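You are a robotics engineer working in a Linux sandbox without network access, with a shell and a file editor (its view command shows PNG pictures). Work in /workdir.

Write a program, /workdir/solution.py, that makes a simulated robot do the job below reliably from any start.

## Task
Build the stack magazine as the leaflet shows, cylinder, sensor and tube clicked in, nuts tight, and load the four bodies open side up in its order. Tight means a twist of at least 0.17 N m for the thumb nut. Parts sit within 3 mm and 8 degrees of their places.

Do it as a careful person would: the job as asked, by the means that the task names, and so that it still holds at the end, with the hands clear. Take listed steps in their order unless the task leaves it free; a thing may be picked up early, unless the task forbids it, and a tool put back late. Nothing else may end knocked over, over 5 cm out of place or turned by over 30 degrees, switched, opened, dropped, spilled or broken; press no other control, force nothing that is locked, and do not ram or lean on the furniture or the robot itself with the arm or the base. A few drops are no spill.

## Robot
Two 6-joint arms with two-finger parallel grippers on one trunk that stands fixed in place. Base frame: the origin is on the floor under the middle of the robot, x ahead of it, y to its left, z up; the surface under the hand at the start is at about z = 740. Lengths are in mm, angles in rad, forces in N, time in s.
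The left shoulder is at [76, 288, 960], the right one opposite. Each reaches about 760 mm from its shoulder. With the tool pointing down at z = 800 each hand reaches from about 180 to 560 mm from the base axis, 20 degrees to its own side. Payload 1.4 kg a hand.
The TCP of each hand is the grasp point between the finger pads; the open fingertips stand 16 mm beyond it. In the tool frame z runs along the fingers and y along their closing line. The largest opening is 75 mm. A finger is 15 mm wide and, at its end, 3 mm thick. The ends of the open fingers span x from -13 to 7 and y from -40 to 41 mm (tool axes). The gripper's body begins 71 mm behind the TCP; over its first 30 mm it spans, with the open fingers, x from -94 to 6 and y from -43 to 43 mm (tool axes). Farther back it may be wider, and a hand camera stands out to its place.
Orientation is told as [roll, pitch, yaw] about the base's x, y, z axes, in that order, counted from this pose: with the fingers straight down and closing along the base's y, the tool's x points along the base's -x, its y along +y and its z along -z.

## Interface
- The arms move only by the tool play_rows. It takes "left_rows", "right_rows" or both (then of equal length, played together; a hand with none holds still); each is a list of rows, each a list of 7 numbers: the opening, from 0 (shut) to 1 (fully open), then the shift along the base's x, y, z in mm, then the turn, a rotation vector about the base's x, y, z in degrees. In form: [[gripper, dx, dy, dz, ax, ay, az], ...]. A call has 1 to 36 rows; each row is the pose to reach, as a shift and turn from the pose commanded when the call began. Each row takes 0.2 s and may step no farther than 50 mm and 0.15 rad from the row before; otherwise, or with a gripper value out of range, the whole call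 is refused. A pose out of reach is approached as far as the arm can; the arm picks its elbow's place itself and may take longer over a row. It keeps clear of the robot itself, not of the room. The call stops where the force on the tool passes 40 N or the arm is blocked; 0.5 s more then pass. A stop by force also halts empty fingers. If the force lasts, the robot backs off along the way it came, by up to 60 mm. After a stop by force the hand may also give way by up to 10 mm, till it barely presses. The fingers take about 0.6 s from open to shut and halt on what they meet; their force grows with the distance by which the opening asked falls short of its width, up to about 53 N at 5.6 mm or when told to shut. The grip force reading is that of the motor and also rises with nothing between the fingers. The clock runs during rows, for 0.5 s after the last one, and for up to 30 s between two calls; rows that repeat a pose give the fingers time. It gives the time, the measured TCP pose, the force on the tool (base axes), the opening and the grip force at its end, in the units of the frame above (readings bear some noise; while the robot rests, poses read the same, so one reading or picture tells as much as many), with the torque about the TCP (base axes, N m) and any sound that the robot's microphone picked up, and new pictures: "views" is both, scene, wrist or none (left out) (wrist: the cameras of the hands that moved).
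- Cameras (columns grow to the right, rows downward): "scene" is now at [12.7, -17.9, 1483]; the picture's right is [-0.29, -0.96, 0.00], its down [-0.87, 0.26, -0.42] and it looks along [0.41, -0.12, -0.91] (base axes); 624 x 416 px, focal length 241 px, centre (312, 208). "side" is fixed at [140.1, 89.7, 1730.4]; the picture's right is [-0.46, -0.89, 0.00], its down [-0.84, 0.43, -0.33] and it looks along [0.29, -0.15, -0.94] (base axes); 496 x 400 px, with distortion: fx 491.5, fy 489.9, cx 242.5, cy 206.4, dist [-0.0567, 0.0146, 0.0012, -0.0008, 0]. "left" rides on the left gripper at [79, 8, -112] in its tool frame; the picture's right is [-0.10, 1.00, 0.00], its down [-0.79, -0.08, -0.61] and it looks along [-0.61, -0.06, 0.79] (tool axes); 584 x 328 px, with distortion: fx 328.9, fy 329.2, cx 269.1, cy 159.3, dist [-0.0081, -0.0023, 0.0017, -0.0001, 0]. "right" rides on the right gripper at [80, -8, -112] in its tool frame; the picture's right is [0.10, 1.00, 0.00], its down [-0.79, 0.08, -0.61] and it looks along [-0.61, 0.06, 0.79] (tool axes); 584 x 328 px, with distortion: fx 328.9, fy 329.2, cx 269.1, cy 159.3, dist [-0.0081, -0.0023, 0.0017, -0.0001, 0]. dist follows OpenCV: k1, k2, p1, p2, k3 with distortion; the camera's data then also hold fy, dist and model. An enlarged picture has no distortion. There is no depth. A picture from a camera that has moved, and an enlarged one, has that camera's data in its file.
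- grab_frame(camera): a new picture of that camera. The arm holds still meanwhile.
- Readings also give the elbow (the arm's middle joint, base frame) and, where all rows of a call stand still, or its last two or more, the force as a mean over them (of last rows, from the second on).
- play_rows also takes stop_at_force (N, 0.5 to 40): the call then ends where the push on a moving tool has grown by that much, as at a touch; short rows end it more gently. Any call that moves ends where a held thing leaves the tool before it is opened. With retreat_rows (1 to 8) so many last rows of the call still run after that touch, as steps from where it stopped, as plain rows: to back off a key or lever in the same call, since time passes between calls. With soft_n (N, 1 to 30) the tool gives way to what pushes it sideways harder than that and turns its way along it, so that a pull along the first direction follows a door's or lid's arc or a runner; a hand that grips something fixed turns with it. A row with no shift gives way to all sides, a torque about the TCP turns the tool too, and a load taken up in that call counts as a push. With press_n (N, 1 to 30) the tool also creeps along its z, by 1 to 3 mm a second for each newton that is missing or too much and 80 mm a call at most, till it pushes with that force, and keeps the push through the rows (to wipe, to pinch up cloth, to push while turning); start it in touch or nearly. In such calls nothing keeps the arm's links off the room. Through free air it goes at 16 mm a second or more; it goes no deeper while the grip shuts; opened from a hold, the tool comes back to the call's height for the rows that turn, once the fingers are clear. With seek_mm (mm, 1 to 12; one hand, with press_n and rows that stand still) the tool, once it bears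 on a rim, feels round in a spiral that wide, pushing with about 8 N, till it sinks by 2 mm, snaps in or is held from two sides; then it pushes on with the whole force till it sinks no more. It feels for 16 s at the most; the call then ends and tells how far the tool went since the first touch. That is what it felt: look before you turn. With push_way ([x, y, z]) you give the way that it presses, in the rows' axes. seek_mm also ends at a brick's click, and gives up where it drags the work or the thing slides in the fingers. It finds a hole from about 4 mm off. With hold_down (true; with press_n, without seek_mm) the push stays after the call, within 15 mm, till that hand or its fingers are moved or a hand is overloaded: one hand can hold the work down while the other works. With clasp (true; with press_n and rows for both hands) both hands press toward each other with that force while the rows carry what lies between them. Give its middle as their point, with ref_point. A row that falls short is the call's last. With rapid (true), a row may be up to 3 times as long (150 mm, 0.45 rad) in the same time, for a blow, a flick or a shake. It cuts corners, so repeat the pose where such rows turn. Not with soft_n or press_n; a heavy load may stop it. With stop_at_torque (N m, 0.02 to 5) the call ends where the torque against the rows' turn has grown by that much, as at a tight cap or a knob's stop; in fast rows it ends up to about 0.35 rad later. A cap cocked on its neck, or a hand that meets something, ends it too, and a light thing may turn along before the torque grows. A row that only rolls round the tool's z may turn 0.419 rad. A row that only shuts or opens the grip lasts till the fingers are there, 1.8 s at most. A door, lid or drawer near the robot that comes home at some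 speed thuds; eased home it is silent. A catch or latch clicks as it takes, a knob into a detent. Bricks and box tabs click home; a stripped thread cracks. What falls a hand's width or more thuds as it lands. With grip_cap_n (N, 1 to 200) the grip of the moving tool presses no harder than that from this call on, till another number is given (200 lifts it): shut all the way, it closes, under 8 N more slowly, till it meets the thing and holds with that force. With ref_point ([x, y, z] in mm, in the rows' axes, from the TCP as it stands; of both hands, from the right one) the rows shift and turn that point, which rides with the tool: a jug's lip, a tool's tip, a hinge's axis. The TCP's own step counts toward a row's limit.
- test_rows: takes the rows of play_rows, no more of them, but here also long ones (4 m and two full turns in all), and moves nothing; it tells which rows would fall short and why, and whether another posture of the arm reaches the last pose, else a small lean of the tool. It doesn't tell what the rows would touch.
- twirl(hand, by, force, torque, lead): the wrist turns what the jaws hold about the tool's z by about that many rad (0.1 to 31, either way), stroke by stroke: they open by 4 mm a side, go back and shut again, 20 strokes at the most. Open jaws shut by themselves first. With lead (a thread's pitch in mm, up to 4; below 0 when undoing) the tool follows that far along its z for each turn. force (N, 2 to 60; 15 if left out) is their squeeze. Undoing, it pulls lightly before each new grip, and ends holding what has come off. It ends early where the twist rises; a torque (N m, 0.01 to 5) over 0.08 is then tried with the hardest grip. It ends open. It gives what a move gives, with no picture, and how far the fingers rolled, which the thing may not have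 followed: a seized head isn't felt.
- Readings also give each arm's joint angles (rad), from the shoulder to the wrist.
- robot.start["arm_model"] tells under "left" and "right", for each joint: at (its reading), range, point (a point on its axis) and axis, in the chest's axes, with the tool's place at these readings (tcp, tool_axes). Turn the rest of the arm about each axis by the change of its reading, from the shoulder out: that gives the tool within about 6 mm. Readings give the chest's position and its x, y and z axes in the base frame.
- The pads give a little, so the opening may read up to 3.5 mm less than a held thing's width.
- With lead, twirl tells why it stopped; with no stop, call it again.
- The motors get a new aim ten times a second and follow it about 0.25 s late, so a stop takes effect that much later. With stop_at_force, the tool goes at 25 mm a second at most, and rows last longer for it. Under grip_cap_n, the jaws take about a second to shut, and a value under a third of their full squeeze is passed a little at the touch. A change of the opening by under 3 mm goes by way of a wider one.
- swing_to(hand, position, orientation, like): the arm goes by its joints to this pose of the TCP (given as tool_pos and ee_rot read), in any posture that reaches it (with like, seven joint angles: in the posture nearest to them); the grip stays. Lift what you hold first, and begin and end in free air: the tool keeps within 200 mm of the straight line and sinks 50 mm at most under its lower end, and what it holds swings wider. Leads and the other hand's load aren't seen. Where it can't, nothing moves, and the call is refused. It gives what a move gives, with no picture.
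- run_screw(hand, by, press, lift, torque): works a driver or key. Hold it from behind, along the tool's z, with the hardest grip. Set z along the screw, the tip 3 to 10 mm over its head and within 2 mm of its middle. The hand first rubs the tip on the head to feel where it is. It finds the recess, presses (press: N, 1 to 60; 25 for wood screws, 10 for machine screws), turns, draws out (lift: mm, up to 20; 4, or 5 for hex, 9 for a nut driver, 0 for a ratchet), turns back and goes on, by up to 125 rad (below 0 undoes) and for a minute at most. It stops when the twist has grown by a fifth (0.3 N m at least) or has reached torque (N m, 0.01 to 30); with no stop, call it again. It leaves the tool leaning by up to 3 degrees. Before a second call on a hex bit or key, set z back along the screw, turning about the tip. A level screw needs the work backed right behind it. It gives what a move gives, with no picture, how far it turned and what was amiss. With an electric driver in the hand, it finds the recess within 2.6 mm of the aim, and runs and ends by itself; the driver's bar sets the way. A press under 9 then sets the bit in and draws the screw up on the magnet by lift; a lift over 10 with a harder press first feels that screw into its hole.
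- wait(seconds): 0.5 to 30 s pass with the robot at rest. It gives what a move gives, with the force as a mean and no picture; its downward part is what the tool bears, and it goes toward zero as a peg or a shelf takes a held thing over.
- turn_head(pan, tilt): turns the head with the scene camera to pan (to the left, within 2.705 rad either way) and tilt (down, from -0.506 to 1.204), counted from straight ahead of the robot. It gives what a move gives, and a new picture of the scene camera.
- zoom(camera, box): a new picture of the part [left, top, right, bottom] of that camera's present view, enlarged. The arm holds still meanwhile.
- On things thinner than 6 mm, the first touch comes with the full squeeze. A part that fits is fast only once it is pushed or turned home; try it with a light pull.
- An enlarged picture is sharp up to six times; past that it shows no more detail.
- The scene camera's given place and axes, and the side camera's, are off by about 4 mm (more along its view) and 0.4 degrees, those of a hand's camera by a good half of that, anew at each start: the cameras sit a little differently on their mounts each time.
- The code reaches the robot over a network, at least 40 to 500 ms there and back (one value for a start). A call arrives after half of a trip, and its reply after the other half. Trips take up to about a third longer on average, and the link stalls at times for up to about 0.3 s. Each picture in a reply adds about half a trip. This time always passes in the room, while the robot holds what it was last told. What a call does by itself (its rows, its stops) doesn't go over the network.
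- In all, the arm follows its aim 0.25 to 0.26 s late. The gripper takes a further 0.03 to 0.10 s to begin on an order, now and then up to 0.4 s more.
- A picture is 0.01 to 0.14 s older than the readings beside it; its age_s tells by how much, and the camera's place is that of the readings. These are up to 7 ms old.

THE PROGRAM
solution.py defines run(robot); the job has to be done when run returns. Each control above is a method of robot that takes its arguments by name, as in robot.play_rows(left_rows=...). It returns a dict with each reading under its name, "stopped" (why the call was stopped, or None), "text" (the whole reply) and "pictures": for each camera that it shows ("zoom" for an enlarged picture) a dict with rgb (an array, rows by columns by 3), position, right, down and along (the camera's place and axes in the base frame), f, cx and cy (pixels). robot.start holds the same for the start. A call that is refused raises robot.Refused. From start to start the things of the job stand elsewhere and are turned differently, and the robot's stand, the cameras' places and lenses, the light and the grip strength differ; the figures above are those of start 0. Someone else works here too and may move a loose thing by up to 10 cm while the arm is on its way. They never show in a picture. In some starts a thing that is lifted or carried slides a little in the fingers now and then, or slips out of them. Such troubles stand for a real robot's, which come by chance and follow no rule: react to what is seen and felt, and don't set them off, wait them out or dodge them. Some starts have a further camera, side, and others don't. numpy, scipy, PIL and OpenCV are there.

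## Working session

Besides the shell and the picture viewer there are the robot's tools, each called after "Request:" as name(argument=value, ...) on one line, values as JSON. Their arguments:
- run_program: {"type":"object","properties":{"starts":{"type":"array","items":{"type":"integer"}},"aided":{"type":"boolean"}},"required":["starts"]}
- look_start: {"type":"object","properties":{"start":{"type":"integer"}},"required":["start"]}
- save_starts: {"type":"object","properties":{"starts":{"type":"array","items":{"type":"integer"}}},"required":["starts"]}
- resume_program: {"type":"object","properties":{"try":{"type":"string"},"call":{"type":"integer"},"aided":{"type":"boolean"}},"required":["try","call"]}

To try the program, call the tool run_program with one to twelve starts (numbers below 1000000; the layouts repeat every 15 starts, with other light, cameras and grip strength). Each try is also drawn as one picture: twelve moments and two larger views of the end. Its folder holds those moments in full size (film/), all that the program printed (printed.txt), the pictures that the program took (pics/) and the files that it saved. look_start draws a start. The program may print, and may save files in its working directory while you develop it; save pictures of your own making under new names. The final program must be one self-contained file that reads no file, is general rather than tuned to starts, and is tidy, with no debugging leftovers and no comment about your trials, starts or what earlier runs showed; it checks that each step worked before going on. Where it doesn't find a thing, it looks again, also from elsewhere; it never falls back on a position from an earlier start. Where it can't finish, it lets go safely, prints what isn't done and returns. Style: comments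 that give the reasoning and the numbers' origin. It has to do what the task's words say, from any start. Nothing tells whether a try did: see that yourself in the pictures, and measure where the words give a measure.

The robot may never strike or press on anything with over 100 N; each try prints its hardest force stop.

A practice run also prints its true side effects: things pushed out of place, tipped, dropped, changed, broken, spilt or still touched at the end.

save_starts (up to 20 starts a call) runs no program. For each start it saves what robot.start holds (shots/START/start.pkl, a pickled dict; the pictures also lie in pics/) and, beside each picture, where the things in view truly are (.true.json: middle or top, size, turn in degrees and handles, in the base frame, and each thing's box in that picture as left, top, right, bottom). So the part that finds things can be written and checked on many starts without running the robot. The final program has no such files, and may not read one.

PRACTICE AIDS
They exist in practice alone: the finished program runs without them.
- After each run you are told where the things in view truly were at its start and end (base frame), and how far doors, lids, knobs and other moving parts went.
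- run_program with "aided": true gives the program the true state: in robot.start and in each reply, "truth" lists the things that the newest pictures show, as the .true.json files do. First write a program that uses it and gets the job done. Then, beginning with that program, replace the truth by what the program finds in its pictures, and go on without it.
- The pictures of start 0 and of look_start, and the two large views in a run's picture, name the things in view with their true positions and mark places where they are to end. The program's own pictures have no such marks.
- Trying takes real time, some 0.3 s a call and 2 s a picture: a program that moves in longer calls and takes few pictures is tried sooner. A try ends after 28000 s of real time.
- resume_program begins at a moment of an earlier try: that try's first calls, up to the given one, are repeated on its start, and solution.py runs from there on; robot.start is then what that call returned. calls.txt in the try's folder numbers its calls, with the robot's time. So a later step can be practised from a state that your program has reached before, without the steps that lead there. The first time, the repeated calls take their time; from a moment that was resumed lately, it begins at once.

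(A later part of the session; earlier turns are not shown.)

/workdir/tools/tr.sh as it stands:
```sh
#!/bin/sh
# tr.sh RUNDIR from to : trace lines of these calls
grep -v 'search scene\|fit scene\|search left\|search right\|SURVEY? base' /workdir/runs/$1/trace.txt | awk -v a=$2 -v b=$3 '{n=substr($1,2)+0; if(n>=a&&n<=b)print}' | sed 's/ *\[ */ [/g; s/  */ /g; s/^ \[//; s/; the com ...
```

Request:
run_program(starts=[70,71,72,73,74,75,76,77,78,79,80,81], aided=true)

```text
start 70: the program ran to its end; ended at 1577 s after 545 calls; force stops 0; side effects: none; picture: runs/045_start70/film.png
truly, at the start (base frame, mm): magazine base middle [505.0, 43.0, 771.0], turned -87.0 degrees; pusher block middle [327.0, 236.0, 751.0], turned 49.0 degrees; tube bridge middle [330.0, 114.0, 747.0], turned -120.0 degrees; wide-bore cylinder body middle [472.0, -156.0, 752.0], turned -154.0 degrees; wide-bore cylinder body middle [372.0, 6.0, 752.0], turned -113.0 degrees; wide-bore cylinder body middle [398.0, -154.0, 752.0], turned 5.0 degrees; wide-bore cylinder body middle [586.0, -264.0, 752.0], turned 53.0 degrees; feed cylinder middle [566.0, 324.0, 756.0], turned -171.0 degrees; light sensor middle [464.0, 239.0, 761.0], turned -150.0 degrees; thumb nut middle [389.0, 202.0, 746.0], turned 66.0 degrees; thumb nut middle [371.0, -347.0, 746.0], turned -19.0 degrees; stack tube middle [277.0, -14.0, 782.0], turned -116.0 degrees
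truly, at the end (base frame, mm): magazine base middle [426.0, 28.0, 771.0], turned -52.0 degrees; pusher block middle [429.0, 25.0, 763.0], turned -52.0 degrees; tube bridge middle [399.0, 63.0, 785.0], turned -51.0 degrees; wide-bore cylinder body middle [399.0, 63.0, 788.0], turned -123.0 degrees; wide-bore cylinder body middle [399.0, 63.0, 813.0], turned -111.0 degrees; wide-bore cylinder body middle [398.0, -154.0, 752.0], turned 5.0 degrees; wide-bore cylinder body middle [586.0, -264.0, 752.0], turned 53.0 degrees; feed cylinder middle [467.0, -22.0, 774.0], turned -52.0 degrees; light sensor middle [402.0, 134.0, 769.0], turned -51.0 degrees; thumb nut middle [444.0, 100.0, 798.0], turned 12.0 degrees; thumb nut middle [353.0, 27.0, 798.0], turned -164.0 degrees; stack tube middle [399.0, 63.0, 824.0], turned 4.0 degrees
Trouble: the pusher isn't where it was expected.
Trouble: the purple body isn't seen on the channel's floor.
Trouble: the purple body isn't seen on the channel's floor.
Trouble: the purple body isn't seen on the channel's floor.
Trouble: the purple body isn't seen on the channel's floor.
Trouble: the purple body isn't seen on the channel's floor.
Trouble: the yellow body isn't seen on the stack.
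Trouble: the yellow body isn't seen on the stack.
Trouble: the yellow body isn't seen on the stack.
Trouble: the yellow body isn't seen on the stack.
Trouble: the yellow body isn't seen on the stack.
Trouble: the yellow body isn't seen on the stack.
Not done: yellow body, teal body, purple body
calls 545 t 1577.2

start 71: the program ran to its end; ended at 1326 s after 427 calls; force stops 0; side effects: none; picture: runs/045_start71/film.png
truly, at the start (base frame, mm): magazine base middle [576.0, 112.0, 771.0], turned 89.0 degrees; pusher block middle [433.0, 271.0, 751.0], turned -25.0 degrees; tube bridge middle [402.0, 169.0, 747.0], turned 73.0 degrees; wide-bore cylinder body middle [439.0, 31.0, 752.0], turned 3.0 degrees; wide-bore cylinder body middle [432.0, -57.0, 752.0], turned -60.0 degrees; wide-bore cylinder body middle [515.0, -72.0, 752.0], turned -75.0 degrees; wide-bore cylinder body middle [348.0, -129.0, 752.0], turned 114.0 degrees; feed cylinder middle [616.0, 367.0, 756.0], turned 6.0 degrees; light sensor middle [561.0, 282.0, 761.0], turned -176.0 degrees; thumb nut middle [457.0, -260.0, 746.0], turned 172.0 degrees; thumb nut middle [614.0, -106.0, 746.0], turned 93.0 degrees; stack tube middle [463.0, -316.0, 782.0], turned 79.0 degrees
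truly, at the end (base frame, mm): magazine base middle [439.0, 130.0, 771.0], turned 45.0 degrees; pusher block middle [442.0, 133.0, 763.0], turned 45.0 degrees; tube bridge middle [407.0, 98.0, 785.0], turned 45.0 degrees; wide-bore cylinder body middle [407.0, 99.0, 839.0], turned -152.0 degrees; wide-bore cylinder body middle [406.0, 98.0, 789.0], turned -48.0 degrees; wide-bore cylinder body middle [407.0, 98.0, 814.0], turned -50.0 degrees; wide-bore cylinder body middle [406.0, 99.0, 764.0], turned 140.0 degrees; feed cylinder middle [484.0, 175.0, 774.0], turned 45.0 degrees; light sensor middle [337.0, 94.0, 769.0], turned 45.0 degrees; thumb nut middle [366.0, 140.0, 798.0], turned -36.0 degrees; thumb nut middle [447.0, 57.0, 798.0], turned -64.0 degrees; stack tube middle [407.0, 98.0, 824.0], turned -38.0 degrees
Trouble: the nut isn't where it was expected.
The stack magazine is built and loaded.
calls 427 t 1325.7

start 72: the program ran to its end; ended at 1174 s after 354 calls; force stops 0; side effects: none; picture: runs/045_start72/film.png
truly, at the start (base frame, mm): magazine base middle [483.0, 30.0, 771.0], turned -85.0 degrees; pusher block middle [423.0, 243.0, 751.0], turned 59.0 degrees; tube bridge middle [338.0, 41.0, 747.0], turned -1.0 degrees; wide-bore cylinder body middle [431.0, -196.0, 752.0], turned -133.0 degrees; wide-bore cylinder body middle [383.0, -368.0, 752.0], turned -110.0 degrees; wide-bore cylinder body middle [497.0, -297.0, 752.0], turned -51.0 degrees; wide-bore cylinder body middle [347.0, -207.0, 752.0], turned 20.0 degrees; feed cylinder middle [597.0, -8.0, 756.0], turned -87.0 degrees; light sensor middle [297.0, -66.0, 761.0], turned 60.0 degrees; thumb nut middle [270.0, 43.0, 746.0], turned 175.0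 degrees; thumb nut middle [363.0, -293.0, 746.0], turned -108.0 degrees; stack tube middle [580.0, -178.0, 782.0], turned -159.0 degrees
truly, at the end (base frame, mm): magazine base middle [429.0, -21.0, 771.0], turned -45.0 degrees; pusher block middle [432.0, -23.0, 763.0], turned -45.0 degrees; tube bridge middle [398.0, 12.0, 785.0], turned -46.0 degrees; wide-bore cylinder body middle [398.0, 11.0, 764.0], turned -132.0 degrees; wide-bore cylinder body middle [398.0, 12.0, 790.0], turned 105.0 degrees; wide-bore cylinder body middle [397.0, 11.0, 815.0], turned 173.0 degrees; wide-bore cylinder body middle [397.0, 11.0, 840.0], turned -114.0 degrees; feed cylinder middle [474.0, -67.0, 774.0], turned -45.0 degrees; light sensor middle [393.0, 81.0, 769.0], turned -45.0 degrees; thumb nut middle [439.0, 52.0, 798.0], turned 82.0 degrees; thumb nut middle [356.0, -29.0, 798.0], turned 112.0 degrees; stack tube middle [398.0, 12.0, 824.0], turned -120.0 degrees
The stack magazine is built and loaded.
calls 354 t 1173.5

start 73: the program ran to its end; ended at 1474 s after 443 calls; force stops 0; side effects: none; picture: runs/045_start73/film.png
truly, at the start (base frame, mm): magazine base middle [575.0, 40.0, 771.0], turned 95.0 degrees; pusher block middle [372.0, 194.0, 751.0], turned 26.0 degrees; tube bridge middle [359.0, 57.0, 747.0], turned 11.0 degrees; wide-bore cylinder body middle [650.0, -253.0, 752.0], turned 105.0 degrees; wide-bore cylinder body middle [355.0, -243.0, 752.0], turned 176.0 degrees; wide-bore cylinder body middle [388.0, -312.0, 752.0], turned -61.0 degrees; wide-bore cylinder body middle [566.0, -208.0, 752.0], turned -11.0 degrees; feed cylinder middle [442.0, 174.0, 756.0], turned -95.0 degrees; light sensor middle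 [450.0, -87.0, 761.0], turned -177.0 degrees; thumb nut middle [451.0, -253.0, 746.0], turned 40.0 degrees; thumb nut middle [444.0, 38.0, 746.0], turned -43.0 degrees; stack tube middle [381.0, -124.0, 782.0], turned -101.0 degrees
truly, at the end (base frame, mm): magazine base middle [426.0, 25.0, 771.0], turned 54.0 degrees; pusher block middle [428.0, 28.0, 763.0], turned 54.0 degrees; tube bridge middle [399.0, -11.0, 785.0], turned -126.0 degrees; wide-bore cylinder body middle [398.0, -12.0, 839.0], turned 159.0 degrees; wide-bore cylinder body middle [399.0, -10.0, 789.0], turned 157.0 degrees; wide-bore cylinder body middle [399.0, -12.0, 814.0], turned -74.0 degrees; wide-bore cylinder body middle [400.0, -9.0, 764.0], turned 163.0 degrees; feed cylinder middle [464.0, 77.0, 774.0], turned 54.0 degrees; light sensor middle [330.0, -26.0, 769.0], turned 54.0 degrees; thumb nut middle [352.0, 23.0, 798.0], turned -120.0 degrees; thumb nut middle [446.0, -45.0, 798.0], turned -94.0 degrees; stack tube middle [399.0, -11.0, 824.0], turned -58.0 degrees
Trouble: the bridge isn't where it was expected.
The stack magazine is built and loaded.
calls 443 t 1474.2

start 74: the program ran to its end; ended at 1276 s after 394 calls; force stops 0; side effects: none; picture: runs/045_start74/film.png
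truly, at the start (base frame, mm): magazine base middle [468.0, 61.0, 771.0], turned 96.0 degrees; pusher block middle [364.0, 253.0, 751.0], turned -7.0 degrees; tube bridge middle [312.0, 88.0, 747.0], turned -26.0 degrees; wide-bore cylinder body middle [462.0, -210.0, 752.0], turned 32.0 degrees; wide-bore cylinder body middle [306.0, -192.0, 752.0], turned -154.0 degrees; wide-bore cylinder body middle [384.0, -217.0, 752.0], turned 58.0 degrees; wide-bore cylinder body middle [333.0, -364.0, 752.0], turned 59.0 degrees; feed cylinder middle [476.0, 217.0, 756.0], turned 1.0 degrees; light sensor middle [335.0, -75.0, 761.0], turned -115.0 degrees; thumb nut middle [302.0, -22.0, 746.0], turned -25.0 degrees; thumb nut middle [298.0, -280.0, 746.0], turned -85.0 degrees; stack tube middle [506.0, -120.0, 782.0], turned 54.0 degrees
truly, at the end (base frame, mm): magazine base middle [395.0, 32.0, 771.0], turned 66.0 degrees; pusher block middle [396.0, 36.0, 763.0], turned 66.0 degrees; tube bridge middle [377.0, -9.0, 785.0], turned -114.0 degrees; wide-bore cylinder body middle [376.0, -8.0, 764.0], turned 76.0 degrees; wide-bore cylinder body middle [378.0, -9.0, 790.0], turned -166.0 degrees; wide-bore cylinder body middle [376.0, -9.0, 815.0], turned 44.0 degrees; wide-bore cylinder body middle [377.0, -8.0, 840.0], turned -90.0 degrees; feed cylinder middle [421.0, 91.0, 774.0], turned 66.0 degrees; light sensor middle [313.0, -39.0, 769.0], turned 66.0 degrees; thumb nut middle [323.0, 14.0, 798.0], turned -64.0 degrees; thumb nut middle [430.0, -32.0, 798.0], turned 51.0 degrees; stack tube middle [377.0, -9.0, 824.0], turned -127.0 degrees
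The stack magazine is built and loaded.
calls 394 t 1275.9

start 75: the program ran to its end; ended at 1427 s after 436 calls; force stops 0; side effects: none; picture: runs/045_start75/film.png
truly, at the start (base frame, mm): magazine base middle [515.0, 23.0, 771.0], turned -102.0 degrees; pusher block middle [536.0, 229.0, 751.0], turned -124.0 degrees; tube bridge middle [356.0, 146.0, 747.0], turned 164.0 degrees; wide-bore cylinder body middle [357.0, -107.0, 752.0], turned -95.0 degrees; wide-bore cylinder body middle [270.0, -98.0, 752.0], turned 69.0 degrees; wide-bore cylinder body middle [352.0, -302.0, 752.0], turned -130.0 degrees; wide-bore cylinder body middle [330.0, -193.0, 752.0], turned 10.0 degrees; feed cylinder middle [336.0, 17.0, 756.0], turned 29.0 degrees; light sensor middle [256.0, 142.0, 761.0], turned -49.0 degrees; thumb nut middle [527.0, -346.0, 746.0], turned -159.0 degrees; thumb nut middle [491.0, -295.0, 746.0], turned 17.0 degrees; stack tube middle [521.0, -224.0, 782.0], turned 147.0 degrees
truly, at the end (base frame, mm): magazine base middle [422.0, 4.0, 771.0], turned -65.0 degrees; pusher block middle [423.0, 2.0, 763.0], turned -65.0 degrees; tube bridge middle [402.0, 44.0, 785.0], turned -65.0 degrees; wide-bore cylinder body middle [403.0, 44.0, 764.0], turned 122.0 degrees; wide-bore cylinder body middle [402.0, 45.0, 789.0], turned 71.0 degrees; wide-bore cylinder body middle [403.0, 45.0, 814.0], turned 106.0 degrees; wide-bore cylinder body middle [402.0, 44.0, 839.0], turned 95.0 degrees; feed cylinder middle [449.0, -54.0, 774.0], turned -65.0 degrees; light sensor middle [422.0, 113.0, 769.0], turned -65.0 degrees; thumb nut middle [350.0, 21.0, 798.0], turned -124.0 degrees; thumb nut middle [455.0,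 69.0, 798.0], turned -135.0 degrees; stack tube middle [402.0, 44.0, 824.0], turned -169.0 degrees
The stack magazine is built and loaded.
calls 436 t 1426.6

start 76: the program ran to its end; ended at 1215 s after 359 calls; force stops 0; side effects: none; picture: runs/045_start76/film.png
truly, at the start (base frame, mm): magazine base middle [501.0, 109.0, 771.0], turned 85.0 degrees; pusher block middle [329.0, 312.0, 751.0], turned 146.0 degrees; tube bridge middle [305.0, 72.0, 747.0], turned -5.0 degrees; wide-bore cylinder body middle [498.0, -380.0, 752.0], turned -73.0 degrees; wide-bore cylinder body middle [323.0, -239.0, 752.0], turned 119.0 degrees; wide-bore cylinder body middle [390.0, -364.0, 752.0], turned -37.0 degrees; wide-bore cylinder body middle [367.0, -158.0, 752.0], turned -22.0 degrees; feed cylinder middle [464.0, 302.0, 756.0], turned -22.0 degrees; light sensor middle [381.0, 206.0, 761.0], turned 57.0 degrees; thumb nut middle [315.0, 228.0, 746.0], turned -33.0 degrees; thumb nut middle [315.0, -47.0, 746.0], turned 121.0 degrees; stack tube middle [449.0, -138.0, 782.0], turned 127.0 degrees
truly, at the end (base frame, mm): magazine base middle [417.0, 81.0, 771.0], turned 58.0 degrees; pusher block middle [419.0, 84.0, 763.0], turned 58.0 degrees; tube bridge middle [393.0, 43.0, 785.0], turned 58.0 degrees; wide-bore cylinder body middle [394.0, 43.0, 839.0], turned 139.0 degrees; wide-bore cylinder body middle [393.0, 44.0, 789.0], turned -103.0 degrees; wide-bore cylinder body middle [393.0, 43.0, 814.0], turned 91.0 degrees; wide-bore cylinder body middle [393.0, 43.0, 764.0], turned -20.0 degrees; feed cylinder middle [452.0, 136.0, 774.0], turned 57.0 degrees; light sensor middle [326.0, 23.0, 769.0], turned 58.0 degrees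; thumb nut middle [344.0, 75.0, 798.0], turned 143.0 degrees; thumb nut middle [442.0, 12.0, 798.0], turned -127.0 degrees; stack tube middle [393.0, 43.0, 824.0], turned -44.0 degrees
The stack magazine is built and loaded.
calls 359 t 1214.8

start 77: the program ran to its end; ended at 1259 s after 364 calls; force stops 0; side effects: none; picture: runs/045_start77/film.png
truly, at the start (base frame, mm): magazine base middle [476.0, -64.0, 771.0], turned 94.0 degrees; pusher block middle [301.0, 61.0, 751.0], turned 3.0 degrees; tube bridge middle [449.0, 173.0, 747.0], turned 168.0 degrees; wide-bore cylinder body middle [451.0, -368.0, 752.0], turned -108.0 degrees; wide-bore cylinder body middle [377.0, -374.0, 752.0], turned -164.0 degrees; wide-bore cylinder body middle [305.0, -147.0, 752.0], turned 4.0 degrees; wide-bore cylinder body middle [344.0, -60.0, 752.0], turned 126.0 degrees; feed cylinder middle [405.0, 299.0, 756.0], turned 6.0 degrees; light sensor middle [535.0, 162.0, 761.0], turned 40.0 degrees; thumb nut middle [347.0, 121.0, 746.0], turned 13.0 degrees; thumb nut middle [471.0, -308.0, 746.0], turned -86.0 degrees; stack tube middle [540.0, -262.0, 782.0], turned 141.0 degrees
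truly, at the end (base frame, mm): magazine base middle [449.0, -58.0, 771.0], turned 79.0 degrees; pusher block middle [451.0, -55.0, 763.0], turned 79.0 degrees; tube bridge middle [442.0, -103.0, 785.0], turned -101.0 degrees; wide-bore cylinder body middle [441.0, -102.0, 764.0], turned 143.0 degrees; wide-bore cylinder body middle [442.0, -102.0, 789.0], turned -17.0 degrees; wide-bore cylinder body middle [441.0, -102.0, 814.0], turned 6.0 degrees; wide-bore cylinder body middle [442.0, -103.0, 839.0], turned -37.0 degrees; feed cylinder middle [462.0, 5.0, 774.0], turned 79.0 degrees; light sensor middle [386.0, -146.0, 769.0], turned 79.0 degrees; thumb nut middle [498.0, -114.0, 798.0], turned 148.0 degrees; thumb nut middle [384.0, -92.0, 798.0], turned 80.0 degrees; stack tube middle [442.0, -103.0, 824.0], turned -2.0 degrees
The stack magazine is built and loaded.
calls 364 t 1258.7

start 78: the program ran to its end; ended at 1271 s after 372 calls; force stops 0; side effects: none; picture: runs/045_start78/film.png
truly, at the start (base frame, mm): magazine base middle [558.0, 58.0, 771.0], turned -73.0 degrees; pusher block middle [428.0, 302.0, 751.0], turned 119.0 degrees; tube bridge middle [362.0, 70.0, 747.0], turned -2.0 degrees; wide-bore cylinder body middle [335.0, -218.0, 752.0], turned 103.0 degrees; wide-bore cylinder body middle [494.0, -128.0, 752.0], turned 21.0 degrees; wide-bore cylinder body middle [456.0, -201.0, 752.0], turned 65.0 degrees; wide-bore cylinder body middle [430.0, -127.0, 752.0], turned -84.0 degrees; feed cylinder middle [653.0, 314.0, 756.0], turned -4.0 degrees; light sensor middle [570.0, 231.0, 761.0], turned 19.0 degrees; thumb nut middle [410.0, 223.0, 746.0], turned 154.0 degrees; thumb nut middle [310.0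, 191.0, 746.0], turned 10.0 degrees; stack tube middle [571.0, -147.0, 782.0], turned 3.0 degrees
truly, at the end (base frame, mm): magazine base middle [440.0, 14.0, 771.0], turned -47.0 degrees; pusher block middle [443.0, 11.0, 763.0], turned -47.0 degrees; tube bridge middle [410.0, 47.0, 785.0], turned -46.0 degrees; wide-bore cylinder body middle [411.0, 47.0, 839.0], turned -29.0 degrees; wide-bore cylinder body middle [409.0, 49.0, 789.0], turned -150.0 degrees; wide-bore cylinder body middle [409.0, 47.0, 814.0], turned 72.0 degrees; wide-bore cylinder body middle [411.0, 46.0, 764.0], turned -90.0 degrees; feed cylinder middle [484.0, -33.0, 774.0], turned -47.0 degrees; light sensor middle [406.0, 117.0, 769.0], turned -46.0 degrees; thumb nut middle [451.0, 87.0, 798.0], turned 82.0 degrees; thumb nut middle [367.0, 7.0, 798.0], turned 100.0 degrees; stack tube middle [410.0, 47.0, 824.0], turned 40.0 degrees
The stack magazine is built and loaded.
calls 372 t 1270.6

start 79: the program ran to its end; ended at 1338 s after 416 calls; force stops 0; side effects: none; picture: runs/045_start79/film.png
truly, at the start (base frame, mm): magazine base middle [571.0, -11.0, 771.0], turned -99.0 degrees; pusher block middle [719.0, 284.0, 751.0], turned -75.0 degrees; tube bridge middle [427.0, 42.0, 747.0], turned 10.0 degrees; wide-bore cylinder body middle [426.0, -154.0, 752.0], turned 1.0 degrees; wide-bore cylinder body middle [369.0, -83.0, 752.0], turned 146.0 degrees; wide-bore cylinder body middle [667.0, -191.0, 752.0], turned 147.0 degrees; wide-bore cylinder body middle [423.0, -225.0, 752.0], turned 133.0 degrees; feed cylinder middle [494.0, 232.0, 756.0], turned 174.0 degrees; light sensor middle [681.0, 152.0, 761.0], turned 77.0 degrees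; thumb nut middle [430.0, -101.0, 746.0], turned 86.0 degrees; thumb nut middle [449.0, 308.0, 746.0], turned 156.0 degrees; stack tube middle [534.0, -330.0, 782.0], turned 79.0 degrees
truly, at the end (base frame, mm): magazine base middle [452.0, 69.0, 771.0], turned -75.0 degrees; pusher block middle [454.0, 65.0, 763.0], turned -75.0 degrees; tube bridge middle [441.0, 112.0, 785.0], turned 106.0 degrees; wide-bore cylinder body middle [440.0, 111.0, 764.0], turned 53.0 degrees; wide-bore cylinder body middle [440.0, 113.0, 789.0], turned -147.0 degrees; wide-bore cylinder body middle [439.0, 111.0, 814.0], turned -99.0 degrees; wide-bore cylinder body middle [441.0, 112.0, 839.0], turned 108.0 degrees; feed cylinder middle [469.0, 7.0, 774.0], turned -75.0 degrees; light sensor middle [470.0, 175.0, 769.0], turned -75.0 degrees; thumb nut middle [496.0, 128.0, 798.0], turned -130.0 degrees; thumb nut middle [384.0, 97.0, 798.0], turned -104.0 degrees; stack tube middle [441.0, 112.0, 824.0], turned -76.0 degrees
Trouble: the teal body has slipped out of the fingers.
The stack magazine is built and loaded.
calls 416 t 1338.0

start 80: the program ran to its end; ended at 1467 s after 456 calls; force stops 2, the hardest at 40 N; side effects: none; picture: runs/045_start80/film.png
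truly, at the start (base frame, mm): magazine base middle [515.0, 18.0, 771.0], turned -88.0 degrees; pusher block middle [347.0, 268.0, 751.0], turned 59.0 degrees; tube bridge middle [309.0, 27.0, 747.0], turned -11.0 degrees; wide-bore cylinder body middle [505.0, -369.0, 752.0], turned 139.0 degrees; wide-bore cylinder body middle [329.0, -386.0, 752.0], turned 41.0 degrees; wide-bore cylinder body middle [424.0, -153.0, 752.0], turned -69.0 degrees; wide-bore cylinder body middle [505.0, -266.0, 752.0], turned 11.0 degrees; feed cylinder middle [603.0, 260.0, 756.0], turned 95.0 degrees; light sensor middle [288.0, 151.0, 761.0], turned -16.0 degrees; thumb nut middle [381.0, -265.0, 746.0], turned 63.0 degrees; thumb nut middle [395.0, 64.0, 746.0], turned -142.0 degrees; stack tube middle [322.0, -105.0, 782.0], turned -15.0 degrees
truly, at the end (base frame, mm): magazine base middle [397.0, 33.0, 771.0], turned -53.0 degrees; pusher block middle [401.0, 30.0, 763.0], turned -53.0 degrees; tube bridge middle [371.0, 69.0, 785.0], turned -53.0 degrees; wide-bore cylinder body middle [370.0, 69.0, 839.0], turned -142.0 degrees; wide-bore cylinder body middle [371.0, 69.0, 789.0], turned -78.0 degrees; wide-bore cylinder body middle [371.0, 69.0, 814.0], turned -61.0 degrees; wide-bore cylinder body middle [371.0, 67.0, 764.0], turned 61.0 degrees; feed cylinder middle [436.0, -18.0, 774.0], turned -54.0 degrees; light sensor middle [375.0, 139.0, 769.0], turned -53.0 degrees; thumb nut middle [324.0, 34.0, 798.0], turned 76.0 degrees; thumb nut middle [417.0, 104.0, 798.0], turned -78.0 degrees; stack tube middle [371.0, 69.0, 824.0], turned -118.0 degrees
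Trouble: the left arm was held up (stopped in row 5 (left hand): the force on the tool passed its limit at 40 N (the readings are from after the stop); the commanded pose is now the measured one).
Trouble: the left arm was held up (stopped in row 5 (left hand): the force on the tool passed its limit at 40 N (the readings are from after the stop); the commanded pose is now the measured one).
Trouble: the nut can't be lined up.
Trouble: no hand can get at the nut.
The stack magazine is built and loaded.
calls 456 t 1466.5

start 81: the program ran to its end; ended at 2877 s after 954 calls; force stops 0; side effects: none; picture: runs/045_start81/film.png
truly, at the start (base frame, mm): magazine base middle [608.0, -7.0, 771.0], turned -89.0 degrees; pusher block middle [503.0, 174.0, 751.0], turned 61.0 degrees; tube bridge middle [412.0, 28.0, 747.0], turned -46.0 degrees; wide-bore cylinder body middle [464.0, -165.0, 752.0], turned -47.0 degrees; wide-bore cylinder body middle [486.0, -371.0, 752.0], turned -115.0 degrees; wide-bore cylinder body middle [508.0, -291.0, 752.0], turned 143.0 degrees; wide-bore cylinder body middle [545.0, -210.0, 752.0], turned -161.0 degrees; feed cylinder middle [527.0, 351.0, 756.0], turned -8.0 degrees; light sensor middle [621.0, 155.0, 761.0], turned -16.0 degrees; thumb nut middle [396.0, -246.0, 746.0], turned -49.0 degrees; thumb nut middle [577.0, -295.0, 746.0], turned -159.0 degrees; stack tube middle [672.0, -229.0, 782.0], turned 50.0 degrees
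truly, at the end (base frame, mm): magazine base middle [439.0, 61.0, 771.0], turned -78.0 degrees; pusher block middle [439.0, 57.0, 763.0], turned -78.0 degrees; tube bridge middle [429.0, 105.0, 785.0], turned 103.0 degrees; wide-bore cylinder body middle [464.0, -165.0, 752.0], turned -47.0 degrees; wide-bore cylinder body middle [486.0, -371.0, 752.0], turned -115.0 degrees; wide-bore cylinder body middle [508.0, -291.0, 752.0], turned 143.0 degrees; wide-bore cylinder body middle [458.0, -240.0, 752.0], turned -163.0 degrees; feed cylinder middle [452.0, -2.0, 775.0], turned -78.0 degrees; light sensor middle [463.0, 167.0, 769.0], turned -78.0 degrees; thumb nut middle [486.0, 117.0, 798.0], turned 109.0 degrees; thumb nut middle [373.0, 93.0, 798.0], turned 136.0 degrees; stack tube middle [672.0, -229.0, 782.0], turned 50.0 degrees
Trouble: the nut has slipped out of the fingers.
Trouble: the nut doesn't get tight.
Trouble: the nut doesn't get tight.
Trouble: the nut doesn't get tight.
Trouble: the nut doesn't get tight.
Trouble: the nut doesn't get tight.
Not done: nut, tube, purple body, yellow body, teal body, purple body
calls 954 t 2876.8
```

```bash
cd /workdir; tools/tr.sh 045_start70 0 999 170 | awk '/tube:/{f=1} f' | head -90
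```

```text
295 957s] ===== tube:l lean 0/0 w48 cost 0.3 from [276. -13.] to [398. 63.] 129
301 977s] took tube in 6 w 47.0 gf 52.9
303 983s] held tube d1 sup 0.99 [0.1 0.1 -0.4] [0.2 -0.5 -0. ] w 47.0
307 1002s] lined in 4 [-0.4 -0.4 -0.6] [-0.1 0.1 -0.3]
311 1023s] ~ snap 
312 1024s] eased [-5.0, 3.3, 2.5]
314 1028s] seated [-0. -0.2 0.2] [-0.7 0.4 -0. ] 0.95 TRUE [399.0, 63.0] z [782.0, 866.0] yaw 4.0 tilt 0
314 1028s] ===== purple body:r lean 15/15 w40 cost 0.8 from [472. -155.] to [398. 63.] 29
319 1046s] took purple body in 5 w 38.6 gf 53.2
321 1049s] held purple body d1 sup 0.81 [-0.2 0. -0.2] [-0. -0.2 0. ] w 38.6
323 1058s] lined in 2 [0.3 -0.3 -1.6] [-0.2 -0. 0.2]
324 1062s] at [0.2 0.5 0.9] [-0. 0. 0.2] F [1.1, -0.1, 0.5]
326 1065s] held purple body d1 sup 0.80 [-0.2 0. -0.2] [-0. -0.3 -0. ] w 38.6
327 1070s] lined in 1 [-0.3 -0. 2.8] [-0.2 -0. -0.1]
328 1074s] at [0.5 -0.2 -0. ] [-0.2 -0.1 -0.1] F [0.6, 1.8, 0.6]
334 1089s] body 0.08 [-56.12 0. 12.51] base [426.3 27.3 740. ] yaw -51.5 tilt 0.0 TRUE [399.0, 63.0] z [772.0, 804.0] yaw -122.0 tilt 7
336 1094s] body 0.16 [-55.37 0.11 12.52] base [426.2 27.3 740. ] yaw -51.5 tilt 0.0 TRUE [399.0, 63.0] z [772.0, 804.0] yaw -122.0 tilt 7
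338 1100s] body 0.13 [-55.29 0.01 12.53] base [426.1 27.3 740. ] yaw -51.4 tilt 0.0 TRUE [399.0, 63.0] z [772.0, 804.0] yaw -122.0 tilt 7
338 1100s] !!!!! TROUBLE the purple body isn't seen on the channel's floor < work new centre_lowest find_lowest find_lowest
351 1110s] -- drag None base [424.9 28.2 740. ] yaw -51.4 tilt 0.0 TRUE [426.0, 28.0] z [740.0, 803.0] yaw -52.0 tilt 0
353 1125s] body 0.16 [-55.33 0.01 12.53] base [425.5 28. 740. ] yaw -51.4 tilt 0.0 TRUE [399.0, 63.0] z [772.0, 804.0] yaw -122.0 tilt 7
355 1130s] body 0.16 [-55.42 -0.1 12.53] base [425.5 27.9 740. ] yaw -51.4 tilt 0.0 TRUE [399.0, 63.0] z [772.0, 804.0] yaw -122.0 tilt 7
357 1136s] body 0.16 [-55.15 -0.02 12.53] base [425.6 27.9 740. ] yaw -51.4 tilt 0.0 TRUE [399.0, 63.0] z [772.0, 804.0] yaw -122.0 tilt 7
357 1136s] !!!!! TROUBLE the purple body isn't seen on the channel's floor < work new centre_lowest find_lowest find_lowest
370 1147s] -- drag None base [424.1 27.8 740. ] yaw -51.4 tilt 0.0 TRUE [426.0, 28.0] z [740.0, 803.0] yaw -52.0 tilt 0
372 1162s] body 0.10 [-44.32 -0.06 12.5 ] base [424.7 27.9 740. ] yaw -51.5 tilt 0.0 TRUE [399.0, 63.0] z [772.0, 804.0] yaw -122.0 tilt 7
374 1167s] body 0.10 [-44.91 -0.01 12.5 ] base [424.7 27.9 740. ] yaw -51.5 tilt 0.0 TRUE [399.0, 63.0] z [772.0, 804.0] yaw -122.0 tilt 7
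376 1171s] body 0.15 [-55.19 -0.06 12.52] base [424.6 27.9 740. ] yaw -51.5 tilt 0.0 TRUE [399.0, 63.0] z [772.0, 804.0] yaw -122.0 tilt 7
376 1171s] !!!!! TROUBLE the purple body isn't seen on the channel's floor < work new centre_lowest find_lowest find_lowest
389 1180s] -- drag None base [424.1 27.1 740. ] yaw -51.5 tilt 0.0 TRUE [426.0, 28.0] z [740.0, 803.0] yaw -52.0 tilt 0
391 1195s] body 0.14 [-55.27 0.12 12.53] base [424.7 27.4 740. ] yaw -51.5 tilt 0.0 TRUE [399.0, 63.0] z [772.0, 804.0] yaw -122.0 tilt 7
393 1199s] body 0.11 [-55.3 -0.05 12.52] base [424.6 27.3 740. ] yaw -51.5 tilt 0.0 TRUE [399.0, 63.0] z [772.0, 804.0] yaw -122.0 tilt 7
395 1204s] body 0.08 [-55.05 -0.01 12.53] base [424.7 27.2 740. ] yaw -51.4 tilt 0.0 TRUE [399.0, 63.0] z [772.0, 804.0] yaw -122.0 tilt 7
395 1204s] !!!!! TROUBLE the purple body isn't seen on the channel's floor < work new centre_lowest find_lowest find_lowest
408 1215s] -- drag None base [424.5 26.6 740. ] yaw -51.4 tilt 0.0 TRUE [426.0, 28.0] z [740.0, 803.0] yaw -52.0 tilt 0
410 1230s] body 0.55 [-39.78 0.03 12.56] base [424. 26.6 740. ] yaw -51.5 tilt 0.0 TRUE [399.0, 63.0] z [772.0, 804.0] yaw -122.0 tilt 7
410 1230s] poke left [-79.2 0. 29.1] [97.5 97.5 45.5]
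417 1258s] body 0.24 [-59.52 0.07 12.46] base [424.4 26.5 740. ] yaw -51.5 tilt 0.0 TRUE [399.0, 63.0] z [772.0, 804.0] yaw -122.0 tilt 7
419 1262s] body 0.16 [-40.81 -0.01 12.54] base [424.4 26.5 740. ] yaw -51.5 tilt 0.0 TRUE [399.0, 63.0] z [772.0, 804.0] yaw -122.0 tilt 7
421 1268s] body 0.20 [-54.8 -0.01 12.52] base [424.3 26.5 740. ] yaw -51.5 tilt 0.0 TRUE [399.0, 63.0] z [772.0, 804.0] yaw -122.0 tilt 7
421 1268s] !!!!! TROUBLE the purple body isn't seen on the channel's floor < work new centre_lowest find_lowest find_lowest
434 1280s] -- drag None base [424. 27.2 740. ] yaw -51.5 tilt 0.0 TRUE [426.0, 28.0] z [740.0, 803.0] yaw -52.0 tilt 0
436 1298s] body 0.62 [-39.67 0.01 12.55] base [423.8 26.5 740. ] yaw -51.5 tilt 0.0 TRUE [399.0, 63.0] z [772.0, 804.0] yaw -122.0 tilt 7
436 1298s] ===== yellow body:r lean 5/5 w40 cost 0.6 from [470. -423.] to [396. 62.] 69
438 1307s] fit right yellow body sup 0.83 innov [1.3 5.9 -1.7] [0.3 0.2 -0.3]
441 1312s] took yellow body in 5 w 38.9 gf 53.6
443 1318s] held yellow body d1 sup 0.81 [0.1 -0.1 -0. ] [0. -0.2 0. ] w 38.9
443 1318s] fit right base sup 0.73 innov [3.7 0.8 2. ] [0.1 0.1 -0.2]
445 1329s] lined in 2 [-0.8 -0. -0.9] [0.2 -0. 0.1]
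446 1334s] at [-0.2 1.5 2.6] [0.4 -0. 0.1] F [1.5, 1.6, 1.1]
451 1342s] body 0.93 [-44.65 1.1 61.1 ] base [424.7 28.4 740. ] yaw -51.4 tilt 0.0 TRUE [399.0, 63.0] z [772.0, 804.0] yaw -123.0 tilt 7
453 1347s] body 0.90 [-44.73 1.11 61. ] base [424.7 28.5 740. ] yaw -51.4 tilt 0.0 TRUE [399.0, 63.0] z [772.0, 804.0] yaw -123.0 tilt 7
455 1354s] body 0.91 [-44.75 1. 62.06] base [424.6 28.5 740. ] yaw -51.3 tilt 0.0 TRUE [399.0, 63.0] z [772.0, 804.0] yaw -123.0 tilt 7
455 1354s] !!!!! TROUBLE the yellow body isn't seen on the stack < run run work new confirm_top
466 1363s] -- drag None base [425.2 28. 740. ] yaw -51.4 tilt 0.0 TRUE [426.0, 28.0] z [740.0, 803.0] yaw -52.0 tilt 0
468 1379s] body 0.92 [-44.76 0.9 62. ] base [424.8 28.4 740. ] yaw -51.5 tilt 0.0 TRUE [399.0, 63.0] z [772.0, 804.0] yaw -123.0 tilt 7
470 1384s] body 0.92 [-44.85 0.89 60.54] base [424.8 28.3 740. ] yaw -51.4 tilt 0.0 TRUE [399.0, 63.0] z [772.0, 804.0] yaw -123.0 tilt 7
472 1390s] body 0.92 [-44.64 0.97 60.63] base [424.8 28.3 740. ] yaw -51.4 tilt 0.0 TRUE [399.0, 63.0] z [772.0, 804.0] yaw -123.0 tilt 7
472 1390s] !!!!! TROUBLE the yellow body isn't seen on the stack < run run work new confirm_top
483 1398s] -- drag None base [424.9 28.4 740. ] yaw -51.4 tilt 0.0 TRUE [426.0, 28.0] z [740.0, 803.0] yaw -52.0 tilt 0
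485 1415s] body 0.92 [-44.76 0.89 61.42] base [424.5 28.4 740. ] yaw -51.4 tilt 0.0 TRUE [399.0, 63.0] z [772.0, 804.0] yaw -123.0 tilt 7
488 1429s] body 0.91 [-44.76 1.22 61.62] base [424.8 28.5 740. ] yaw -51.4 tilt 0.0 TRUE [399.0, 63.0] z [772.0, 804.0] yaw -123.0 tilt 7
490 1435s] body 0.90 [-44.74 1.24 61.79] base [424.8 28.5 740. ] yaw -51.4 tilt 0.0 TRUE [399.0, 63.0] z [772.0, 804.0] yaw -123.0 tilt 7
490 1435s] !!!!! TROUBLE the yellow body isn't seen on the stack < run run work new confirm_top
501 1444s] -- drag None base [425. 28.2 740. ] yaw -51.4 tilt 0.0 TRUE [426.0, 28.0] z [740.0, 803.0] yaw -52.0 tilt 0
503 1461s] body 0.93 [-44.73 0.89 61.53] base [424.2 27.8 740. ] yaw -51.4 tilt 0.0 TRUE [399.0, 63.0] z [772.0, 804.0] yaw -123.0 tilt 7
506 1473s] body 0.90 [-44.89 1.22 61.48] base [424.4 27.9 740. ] yaw -51.4 tilt 0.0 TRUE [399.0, 63.0] z [772.0, 804.0] yaw -123.0 tilt 7
508 1479s] body 0.90 [-44.85 1.19 61.66] base [424.3 27.9 740. ] yaw -51.4 tilt 0.0 TRUE [399.0, 63.0] z [772.0, 804.0] yaw -123.0 tilt 7
508 1479s] !!!!! TROUBLE the yellow body isn't seen on the stack < run run work new confirm_top
519 1489s] -- drag None base [424.9 27.8 740. ] yaw -51.4 tilt 0.0 TRUE [426.0, 28.0] z [740.0, 803.0] yaw -52.0 tilt 0
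521 1506s] body 0.93 [-44.74 1. 60.39] base [424.4 27.6 740. ] yaw -51.4 tilt 0.0 TRUE [399.0, 63.0] z [772.0, 804.0] yaw -123.0 tilt 7
523 1513s] body 0.92 [-44.63 0.94 62.12] base [424.4 27.5 740. ] yaw -51.4 tilt 0.0 TRUE [399.0, 63.0] z [772.0, 804.0] yaw -123.0 tilt 7
526 1527s] body 0.92 [-44.75 1.08 61.74] base [424.4 27.5 740. ] yaw -51.4 tilt 0.0 TRUE [399.0, 63.0] z [772.0, 804.0] yaw -123.0 tilt 7
526 1527s] !!!!! TROUBLE the yellow body isn't seen on the stack < run run work new confirm_top
538 1540s] -- drag None base [423.9 28.3 740. ] yaw -51.4 tilt 0.0 TRUE [426.0, 28.0] z [740.0, 803.0] yaw -52.0 tilt 0
539 1557s] fit left base sup 0.84 innov [-1.2 -2.3 -3.1] [-0. 0.2 -0.4]
540 1557s] body 0.89 [-44.72 0.81 62.12] base [423.7 27.9 740. ] yaw -51.5 tilt 0.0 TRUE [399.0, 63.0] z [772.0, 804.0] yaw -123.0 tilt 7
542 1563s] body 0.92 [-44.73 0.88 62.13] base [423.7 27.9 740. ] yaw -51.5 tilt 0.0 TRUE [399.0, 63.0] z [772.0, 804.0] yaw -123.0 tilt 7
544 1569s] body 0.93 [-44.67 0.93 61.99] base [423.6 27.9 740. ] yaw -51.5 tilt 0.0 TRUE [399.0, 63.0] z [772.0, 804.0] yaw -123.0 tilt 7
544 1569s] !!!!! TROUBLE the yellow body isn't seen on the stack < run run work new confirm_top
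```

```bash
cd /workdir; tools/tr.sh 045_start81 150 999 150 | grep -v "fit . *\|fit left\|fit right" | head -90
```

```text
150 455s] took nut in 4 w 20.5 gf 60.4
153 464s] held nut d1 sup 0.63 [-0.1 -0. -0.2] [0. -0.6 -0. ] w 20.5
158 489s] lined in 5 [0.3 -0.2 0.6] [-0. -0. -0.]
160 495s] at [0.4 -0.2 -0.1] [0.1 -0.2 -0. ] F [-1.3, 0.4, 7.5]
161 498s] eased [-3.1, 1.1, 3.4]
161 498s] nut arm left [27, 0]
232 724s] nut h 52.68 rows 23 twist -0.1 stopped in row 19 (left hand):
236 738s] nut h 52.30 rows 13 twist 0.47 
238 741s] ===== nut:r lean 0/0 w22 cost 0.8 from [581. -295.] to [374. 93.] 62
242 753s] took nut in 4 w 20.1 gf 59.7
243 756s] ~ stopped in row 9 (right hand): the held thing left the tool
243 756s] !!!!! TROUBLE the nut has slipped out of the fingers < insert travel follow play_poses play
257 776s] inspect nut LOST [612.2 -266.8 740. ] yaw -6.1 tilt 0.0 TRUE [607.0, -267.0] z [740.0, 752.0] yaw -92.0 tilt 180
261 788s] SURVEY? nut [608.2 -264.6 740. ] yaw 11.9 tilt 0.0 TRUE [607.0, -267.0] z [740.0, 752.0] yaw -92.0 tilt 180
261 788s] -- drag None base [442.6 62.6 740. ] yaw -77.7 tilt 0.0 TRUE [437.0, 62.0] z [740.0, 803.0] yaw -78.0 tilt 0
261 788s] -- stop nut:r lean 15/15 w22 cost 5.2 from [608. -265.] to [392. -420.] 20
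266 805s] took nut in 5 w 20.7 gf 59.8
268 808s] held nut d1 sup 0.53 [-0.2 -0. 0.1] [0. -0.1 0. ] w 20.7
271 814s] ===== nut:r lean 0/0 w22 cost 0.8 from [393. -420.] to [376. 94.] -98
275 824s] took nut in 4 w 20.2 gf 60.2
278 835s] held nut d1 sup 0.81 [-0.6 -0. -0. ] [0. -0.4 0. ] w 20.2
280 843s] lined in 2 [0. -0.2 0.2] [0.1 -0.2 0. ]
282 848s] at [-0.6 0.5 -5.3] [0.4 -0.1 0.2] F [-0.1, 1.2, 6.8]
283 851s] eased [-3.0, -2.6, 3.1]
290 876s] nut arm left [27, 6]
410 1250s] !!!!! TROUBLE the nut doesn't get tight < run run work new tighten
423 1260s] -- drag None base [440.8 59.6 740. ] yaw -77.8 tilt 0.0 TRUE [437.0, 62.0] z [740.0, 803.0] yaw -78.0 tilt 0
426 1280s] nut arm left [27, 6]
546 1656s] !!!!! TROUBLE the nut doesn't get tight < run run work new tighten
559 1666s] -- drag None base [439.9 60.5 740. ] yaw -77.7 tilt 0.0 TRUE [438.0, 62.0] z [740.0, 803.0] yaw -78.0 tilt 0
562 1692s] nut arm left [27, 6]
681 2062s] !!!!! TROUBLE the nut doesn't get tight < run run work new tighten
694 2072s] -- drag None base [444.4 62. 740. ] yaw -77.6 tilt 0.0 TRUE [438.0, 61.0] z [740.0, 803.0] yaw -78.0 tilt 0
697 2092s] nut arm left [27, 6]
816 2461s] !!!!! TROUBLE the nut doesn't get tight < run run work new tighten
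829 2471s] -- drag None base [443.7 59.9 740. ] yaw -77.8 tilt 0.0 TRUE [438.0, 61.0] z [740.0, 803.0] yaw -78.0 tilt 0
832 2494s] nut arm left [27, 6]
951 2868s] !!!!! TROUBLE the nut doesn't get tight < run run work new tighten
```

```bash
cd /workdir; tools/tr.sh 045_start80 0 999 170 | awk '/TROUBLE/{c=1} {a[NR]=$0} END{for(i=1;i<=NR;i++){ok=0; for(j=i-4;j<=i+10;j++) if(a[j]~/TROUBLE/) ok=1; if(ok) print a[i]}}'
```

```text
56 222s] took pusher in 3 w 31.9 gf 51.1
58 228s] held pusher d1 sup 0.96 [-0.3 0.1 -0.2] [-0.1 0.3 0.1] w 32.0
62 245s] lined in 4 [0.1 0.5 -0.7] [0.1 0.1 -0. ]
64 251s] at [0.6 0.7 0.2] [0.2 -0. -0. ] F [0.0, -0.9, 6.8]
65 253s] eased [1.4, -1.0, 4.2]
67 257s] pushed to [4.4 2.5 12. ] [0.5 0.6 0.1] [1.2, 0.0, 3.9]
69 260s] seated [0.1 0.8 -0.3] [1.1 -0.2 0.3] 0.99 TRUE [396.0, 29.0] z [752.0, 774.0] yaw -50.0 tilt 0
69 260s] ===== cylinder:l lean 0/0 w22 cost 1.9 from [602. 258.] to [433. -21.] -50
71 272s] fit left cylinder sup 0.74 innov [-1. -4.8 -0.6] [-0.2 -0. -0.7]
72 274s] ~ stopped in row 5 (left hand): the force on the tool passed its limit at 40 N (the readings are from after the stop)
72 274s] !!!!! TROUBLE the left arm was held up (stopped in row 5 (left hand): the force on the tool passed its limit at 40 N (the readings are from after the stop)) < fi
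86 306s] fit left cylinder sup 0.27 innov [0.4 -0.9 4. ] [0.1 -0.6 0. ]
86 306s] fit left cylinder sup 0.26 innov [-0.4 1.4 -0.3] [0.2 -0.7 -0. ]
86 306s] inspect cylinder [599.5 255. 740. ] yaw 93.1 tilt 0.0 TRUE [602.0, 259.0] z [740.0, 772.0] yaw 94.0 tilt 0
86 306s] -- drag None base [391.6 30. 740. ] yaw -50.5 tilt 0.0 TRUE [392.0, 32.0] z [740.0, 803.0] yaw -50.0 tilt 0
86 306s] -- stop cylinder:l lean 10/10 w22 cost 6.7 from [599. 255.] to [538. 150.] -120
87 326s] fit left cylinder sup 0.36 innov [1.4 -5.9 1.2] [-0.1 0.1 0.1]
87 326s] fit left cylinder sup 0.68 innov [0.3 -12.1 7.4] [-0.4 -0. 0.3]
88 329s] fit left cylinder sup 0.52 innov [0.2 4.7 -0.8] [0.1 0. 0. ]
89 330s] ~ stopped in row 5 (left hand): the force on the tool passed its limit at 40 N (the readings are from after the stop)
89 330s] !!!!! TROUBLE the left arm was held up (stopped in row 5 (left hand): the force on the tool passed its limit at 40 N (the readings are from after the stop)) < re
103 360s] fit left cylinder sup 0.70 innov [-1.5 -3.7 -5.1] [0.3 -0.1 -0.9]
103 360s] fit left cylinder sup 0.46 innov [0.3 -2.7 0.9] [0.2 -1.1 0. ]
103 360s] fit left cylinder sup 0.24 innov [0.9 1.9 -0. ] [0.2 0.6 -0. ]
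103 360s] inspect cylinder [586.7 256.2 740. ] yaw 83.1 tilt 0.0 TRUE [593.0, 260.0] z [740.0, 772.0] yaw 84.0 tilt 0
108 384s] took cylinder in 5 w 21.2 gf 51.3
110 391s] held cylinder d1 sup 0.85 [1.4 -0. 0.5] [-0.1 -1.9 0.1] w 21.2
110 391s] fit left base sup 0.42 innov [6.2 -16.4 0.9] [-0.1 -0.1 -0.6]
111 396s] fit left base sup 0.41 innov [-6.1 2.8 0.6] [0. 0. 0.]
112 400s] fit left base sup 0.82 innov [-0.9 7.4 -0.2] [0.3 -0. 0.2]
113 404s] fit left base sup 0.94 innov [-0.1 4.3 -0.5] [0.1 0.1 0.3]
114 408s] lined in 4 [0.8 -0.3 1.2] [-0.1 -0. -0.4]
116 413s] ~ snap 
117 415s] eased [-4.6, 5.2, 2.4]
119 418s] ~ stopped in row 4 (left hand): the held thing left the tool
119 418s] !!!!! TROUBLE the left arm was held up (stopped in row 4 (left hand): the held thing left the tool) < work fill leave follow play_poses
120 419s] seated [-0.3 0.2 0. ] [0. 0.3 -0.3] 0.83 TRUE [434.0, -18.0] z [758.0, 790.0] yaw -51.0 tilt 0
121 423s] window [-0.1 0. 0. ] [0. 0. -0.]
121 423s] ===== sensor:l lean 0/0 w24 cost 0.3 from [286. 149.] to [364. 135.] -50
125 435s] took sensor in 4 w 23.1 gf 50.9
150 512s] ===== nut:l lean 0/0 w22 cost 0.5 from [287. 330.] to [407. 102.] -70
153 522s] took nut in 3 w 20.3 gf 50.9
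155 526s] held nut d1 sup 0.41 [-3. 0.1 -1.5] [-0. -1.4 -0. ] w 20.1
155 526s] held nut d5 sup 0.33 [6. 0.4 5.1] [-0.1 2.9 -0. ] w 20.1
159 546s] fit left base sup 0.62 innov [0.9 3.8 -0.8] [-0. 0.1 -0.1]
161 555s] lined in 6 [-0.9 -0. 3.7] [0.2 0.4 0.1]
163 561s] at [-3.2 4.7 6.5] [1.6 0.6 0.7] F [-2.2, 0.8, 7.4]
164 566s] eased [-0.1, 0.1, 3.5]
167 568s] held nut d1 sup 0.17 [-0.6 -0. -0.5] [0. -0.3 0. ] w 20.3
167 568s] held nut d5 sup 0.41 [7.1 0.2 1.1] [0.2 -6.7 -0. ] w 20.3
174 600s] !!!!! TROUBLE the nut can't be lined up < work fill insert new line_up
175 602s] set aside nut
192 633s] inspect nut LOST [379.8 -268.8 740. ] yaw 12.8 tilt 0.0 TRUE [381.0, -265.0] z [740.0, 752.0] yaw 63.0 tilt 0
194 638s] SURVEY? nut [485.3 88.9 751. ] yaw 102.1 tilt 90.0 TRUE [492.0, 89.0] z [740.0, 752.0] yaw -156.0 tilt 0
194 638s] -- drag None base [394.4 29.1 740. ] yaw -51.5 tilt 0.0 TRUE [395.0, 32.0] z [740.0, 803.0] yaw -51.0 tilt 0
200 662s] held nut d1 sup 0.71 [0.3 -0.1 -0.1] [0.1 -0.4 0. ] w 20.6
200 662s] fit left base sup 0.82 innov [-2.3 3.3 0.3] [0.1 0.4 0.7]
202 671s] lined in 2 [-0. -0. 0.2] [-0.3 0. -0.2]
204 676s] at [-1.1 1.1 -1.6] [-0.3 -0.1 -0.3] F [1.4, 1.9, 8.1]
205 679s] eased [-0.9, 1.1, 2.8]
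205 679s] nut arm left [27, 2]
247 802s] fit left nut sup 0.58 innov [0.4 0.4 -0.5] [-0.2 0.2 0.1]
257 832s] fit left nut sup 0.59 innov [0.4 0.4 -0.5] [-0.2 0.2 0.1]
269 870s] nut h 53.03 rows 23 twist -0.12 stopped in row 19 (left hand):
273 883s] nut h 52.66 rows 13 twist 0.35 
275 886s] !!!!! TROUBLE no hand can get at the nut < fill new plan_step new plan_aside
289 912s] fit right nut sup 0.47 innov [-1.5 0.6 3. ] [8.7 0.1 -0. ]
289 912s] inspect nut [380. -265.5 740. ] yaw 3.9 tilt 0.0 TRUE [381.0, -265.0] z [740.0, 752.0] yaw 63.0 tilt 0
289 912s] -- drag None base [396.6 30.7 740. ] yaw -53.5 tilt 0.0 TRUE [399.0, 35.0] z [740.0, 803.0] yaw -54.0 tilt 0
289 912s] ===== nut:r lean 0/0 w22 cost 0.2 from [380. -265.] to [323. 32.] 46
```

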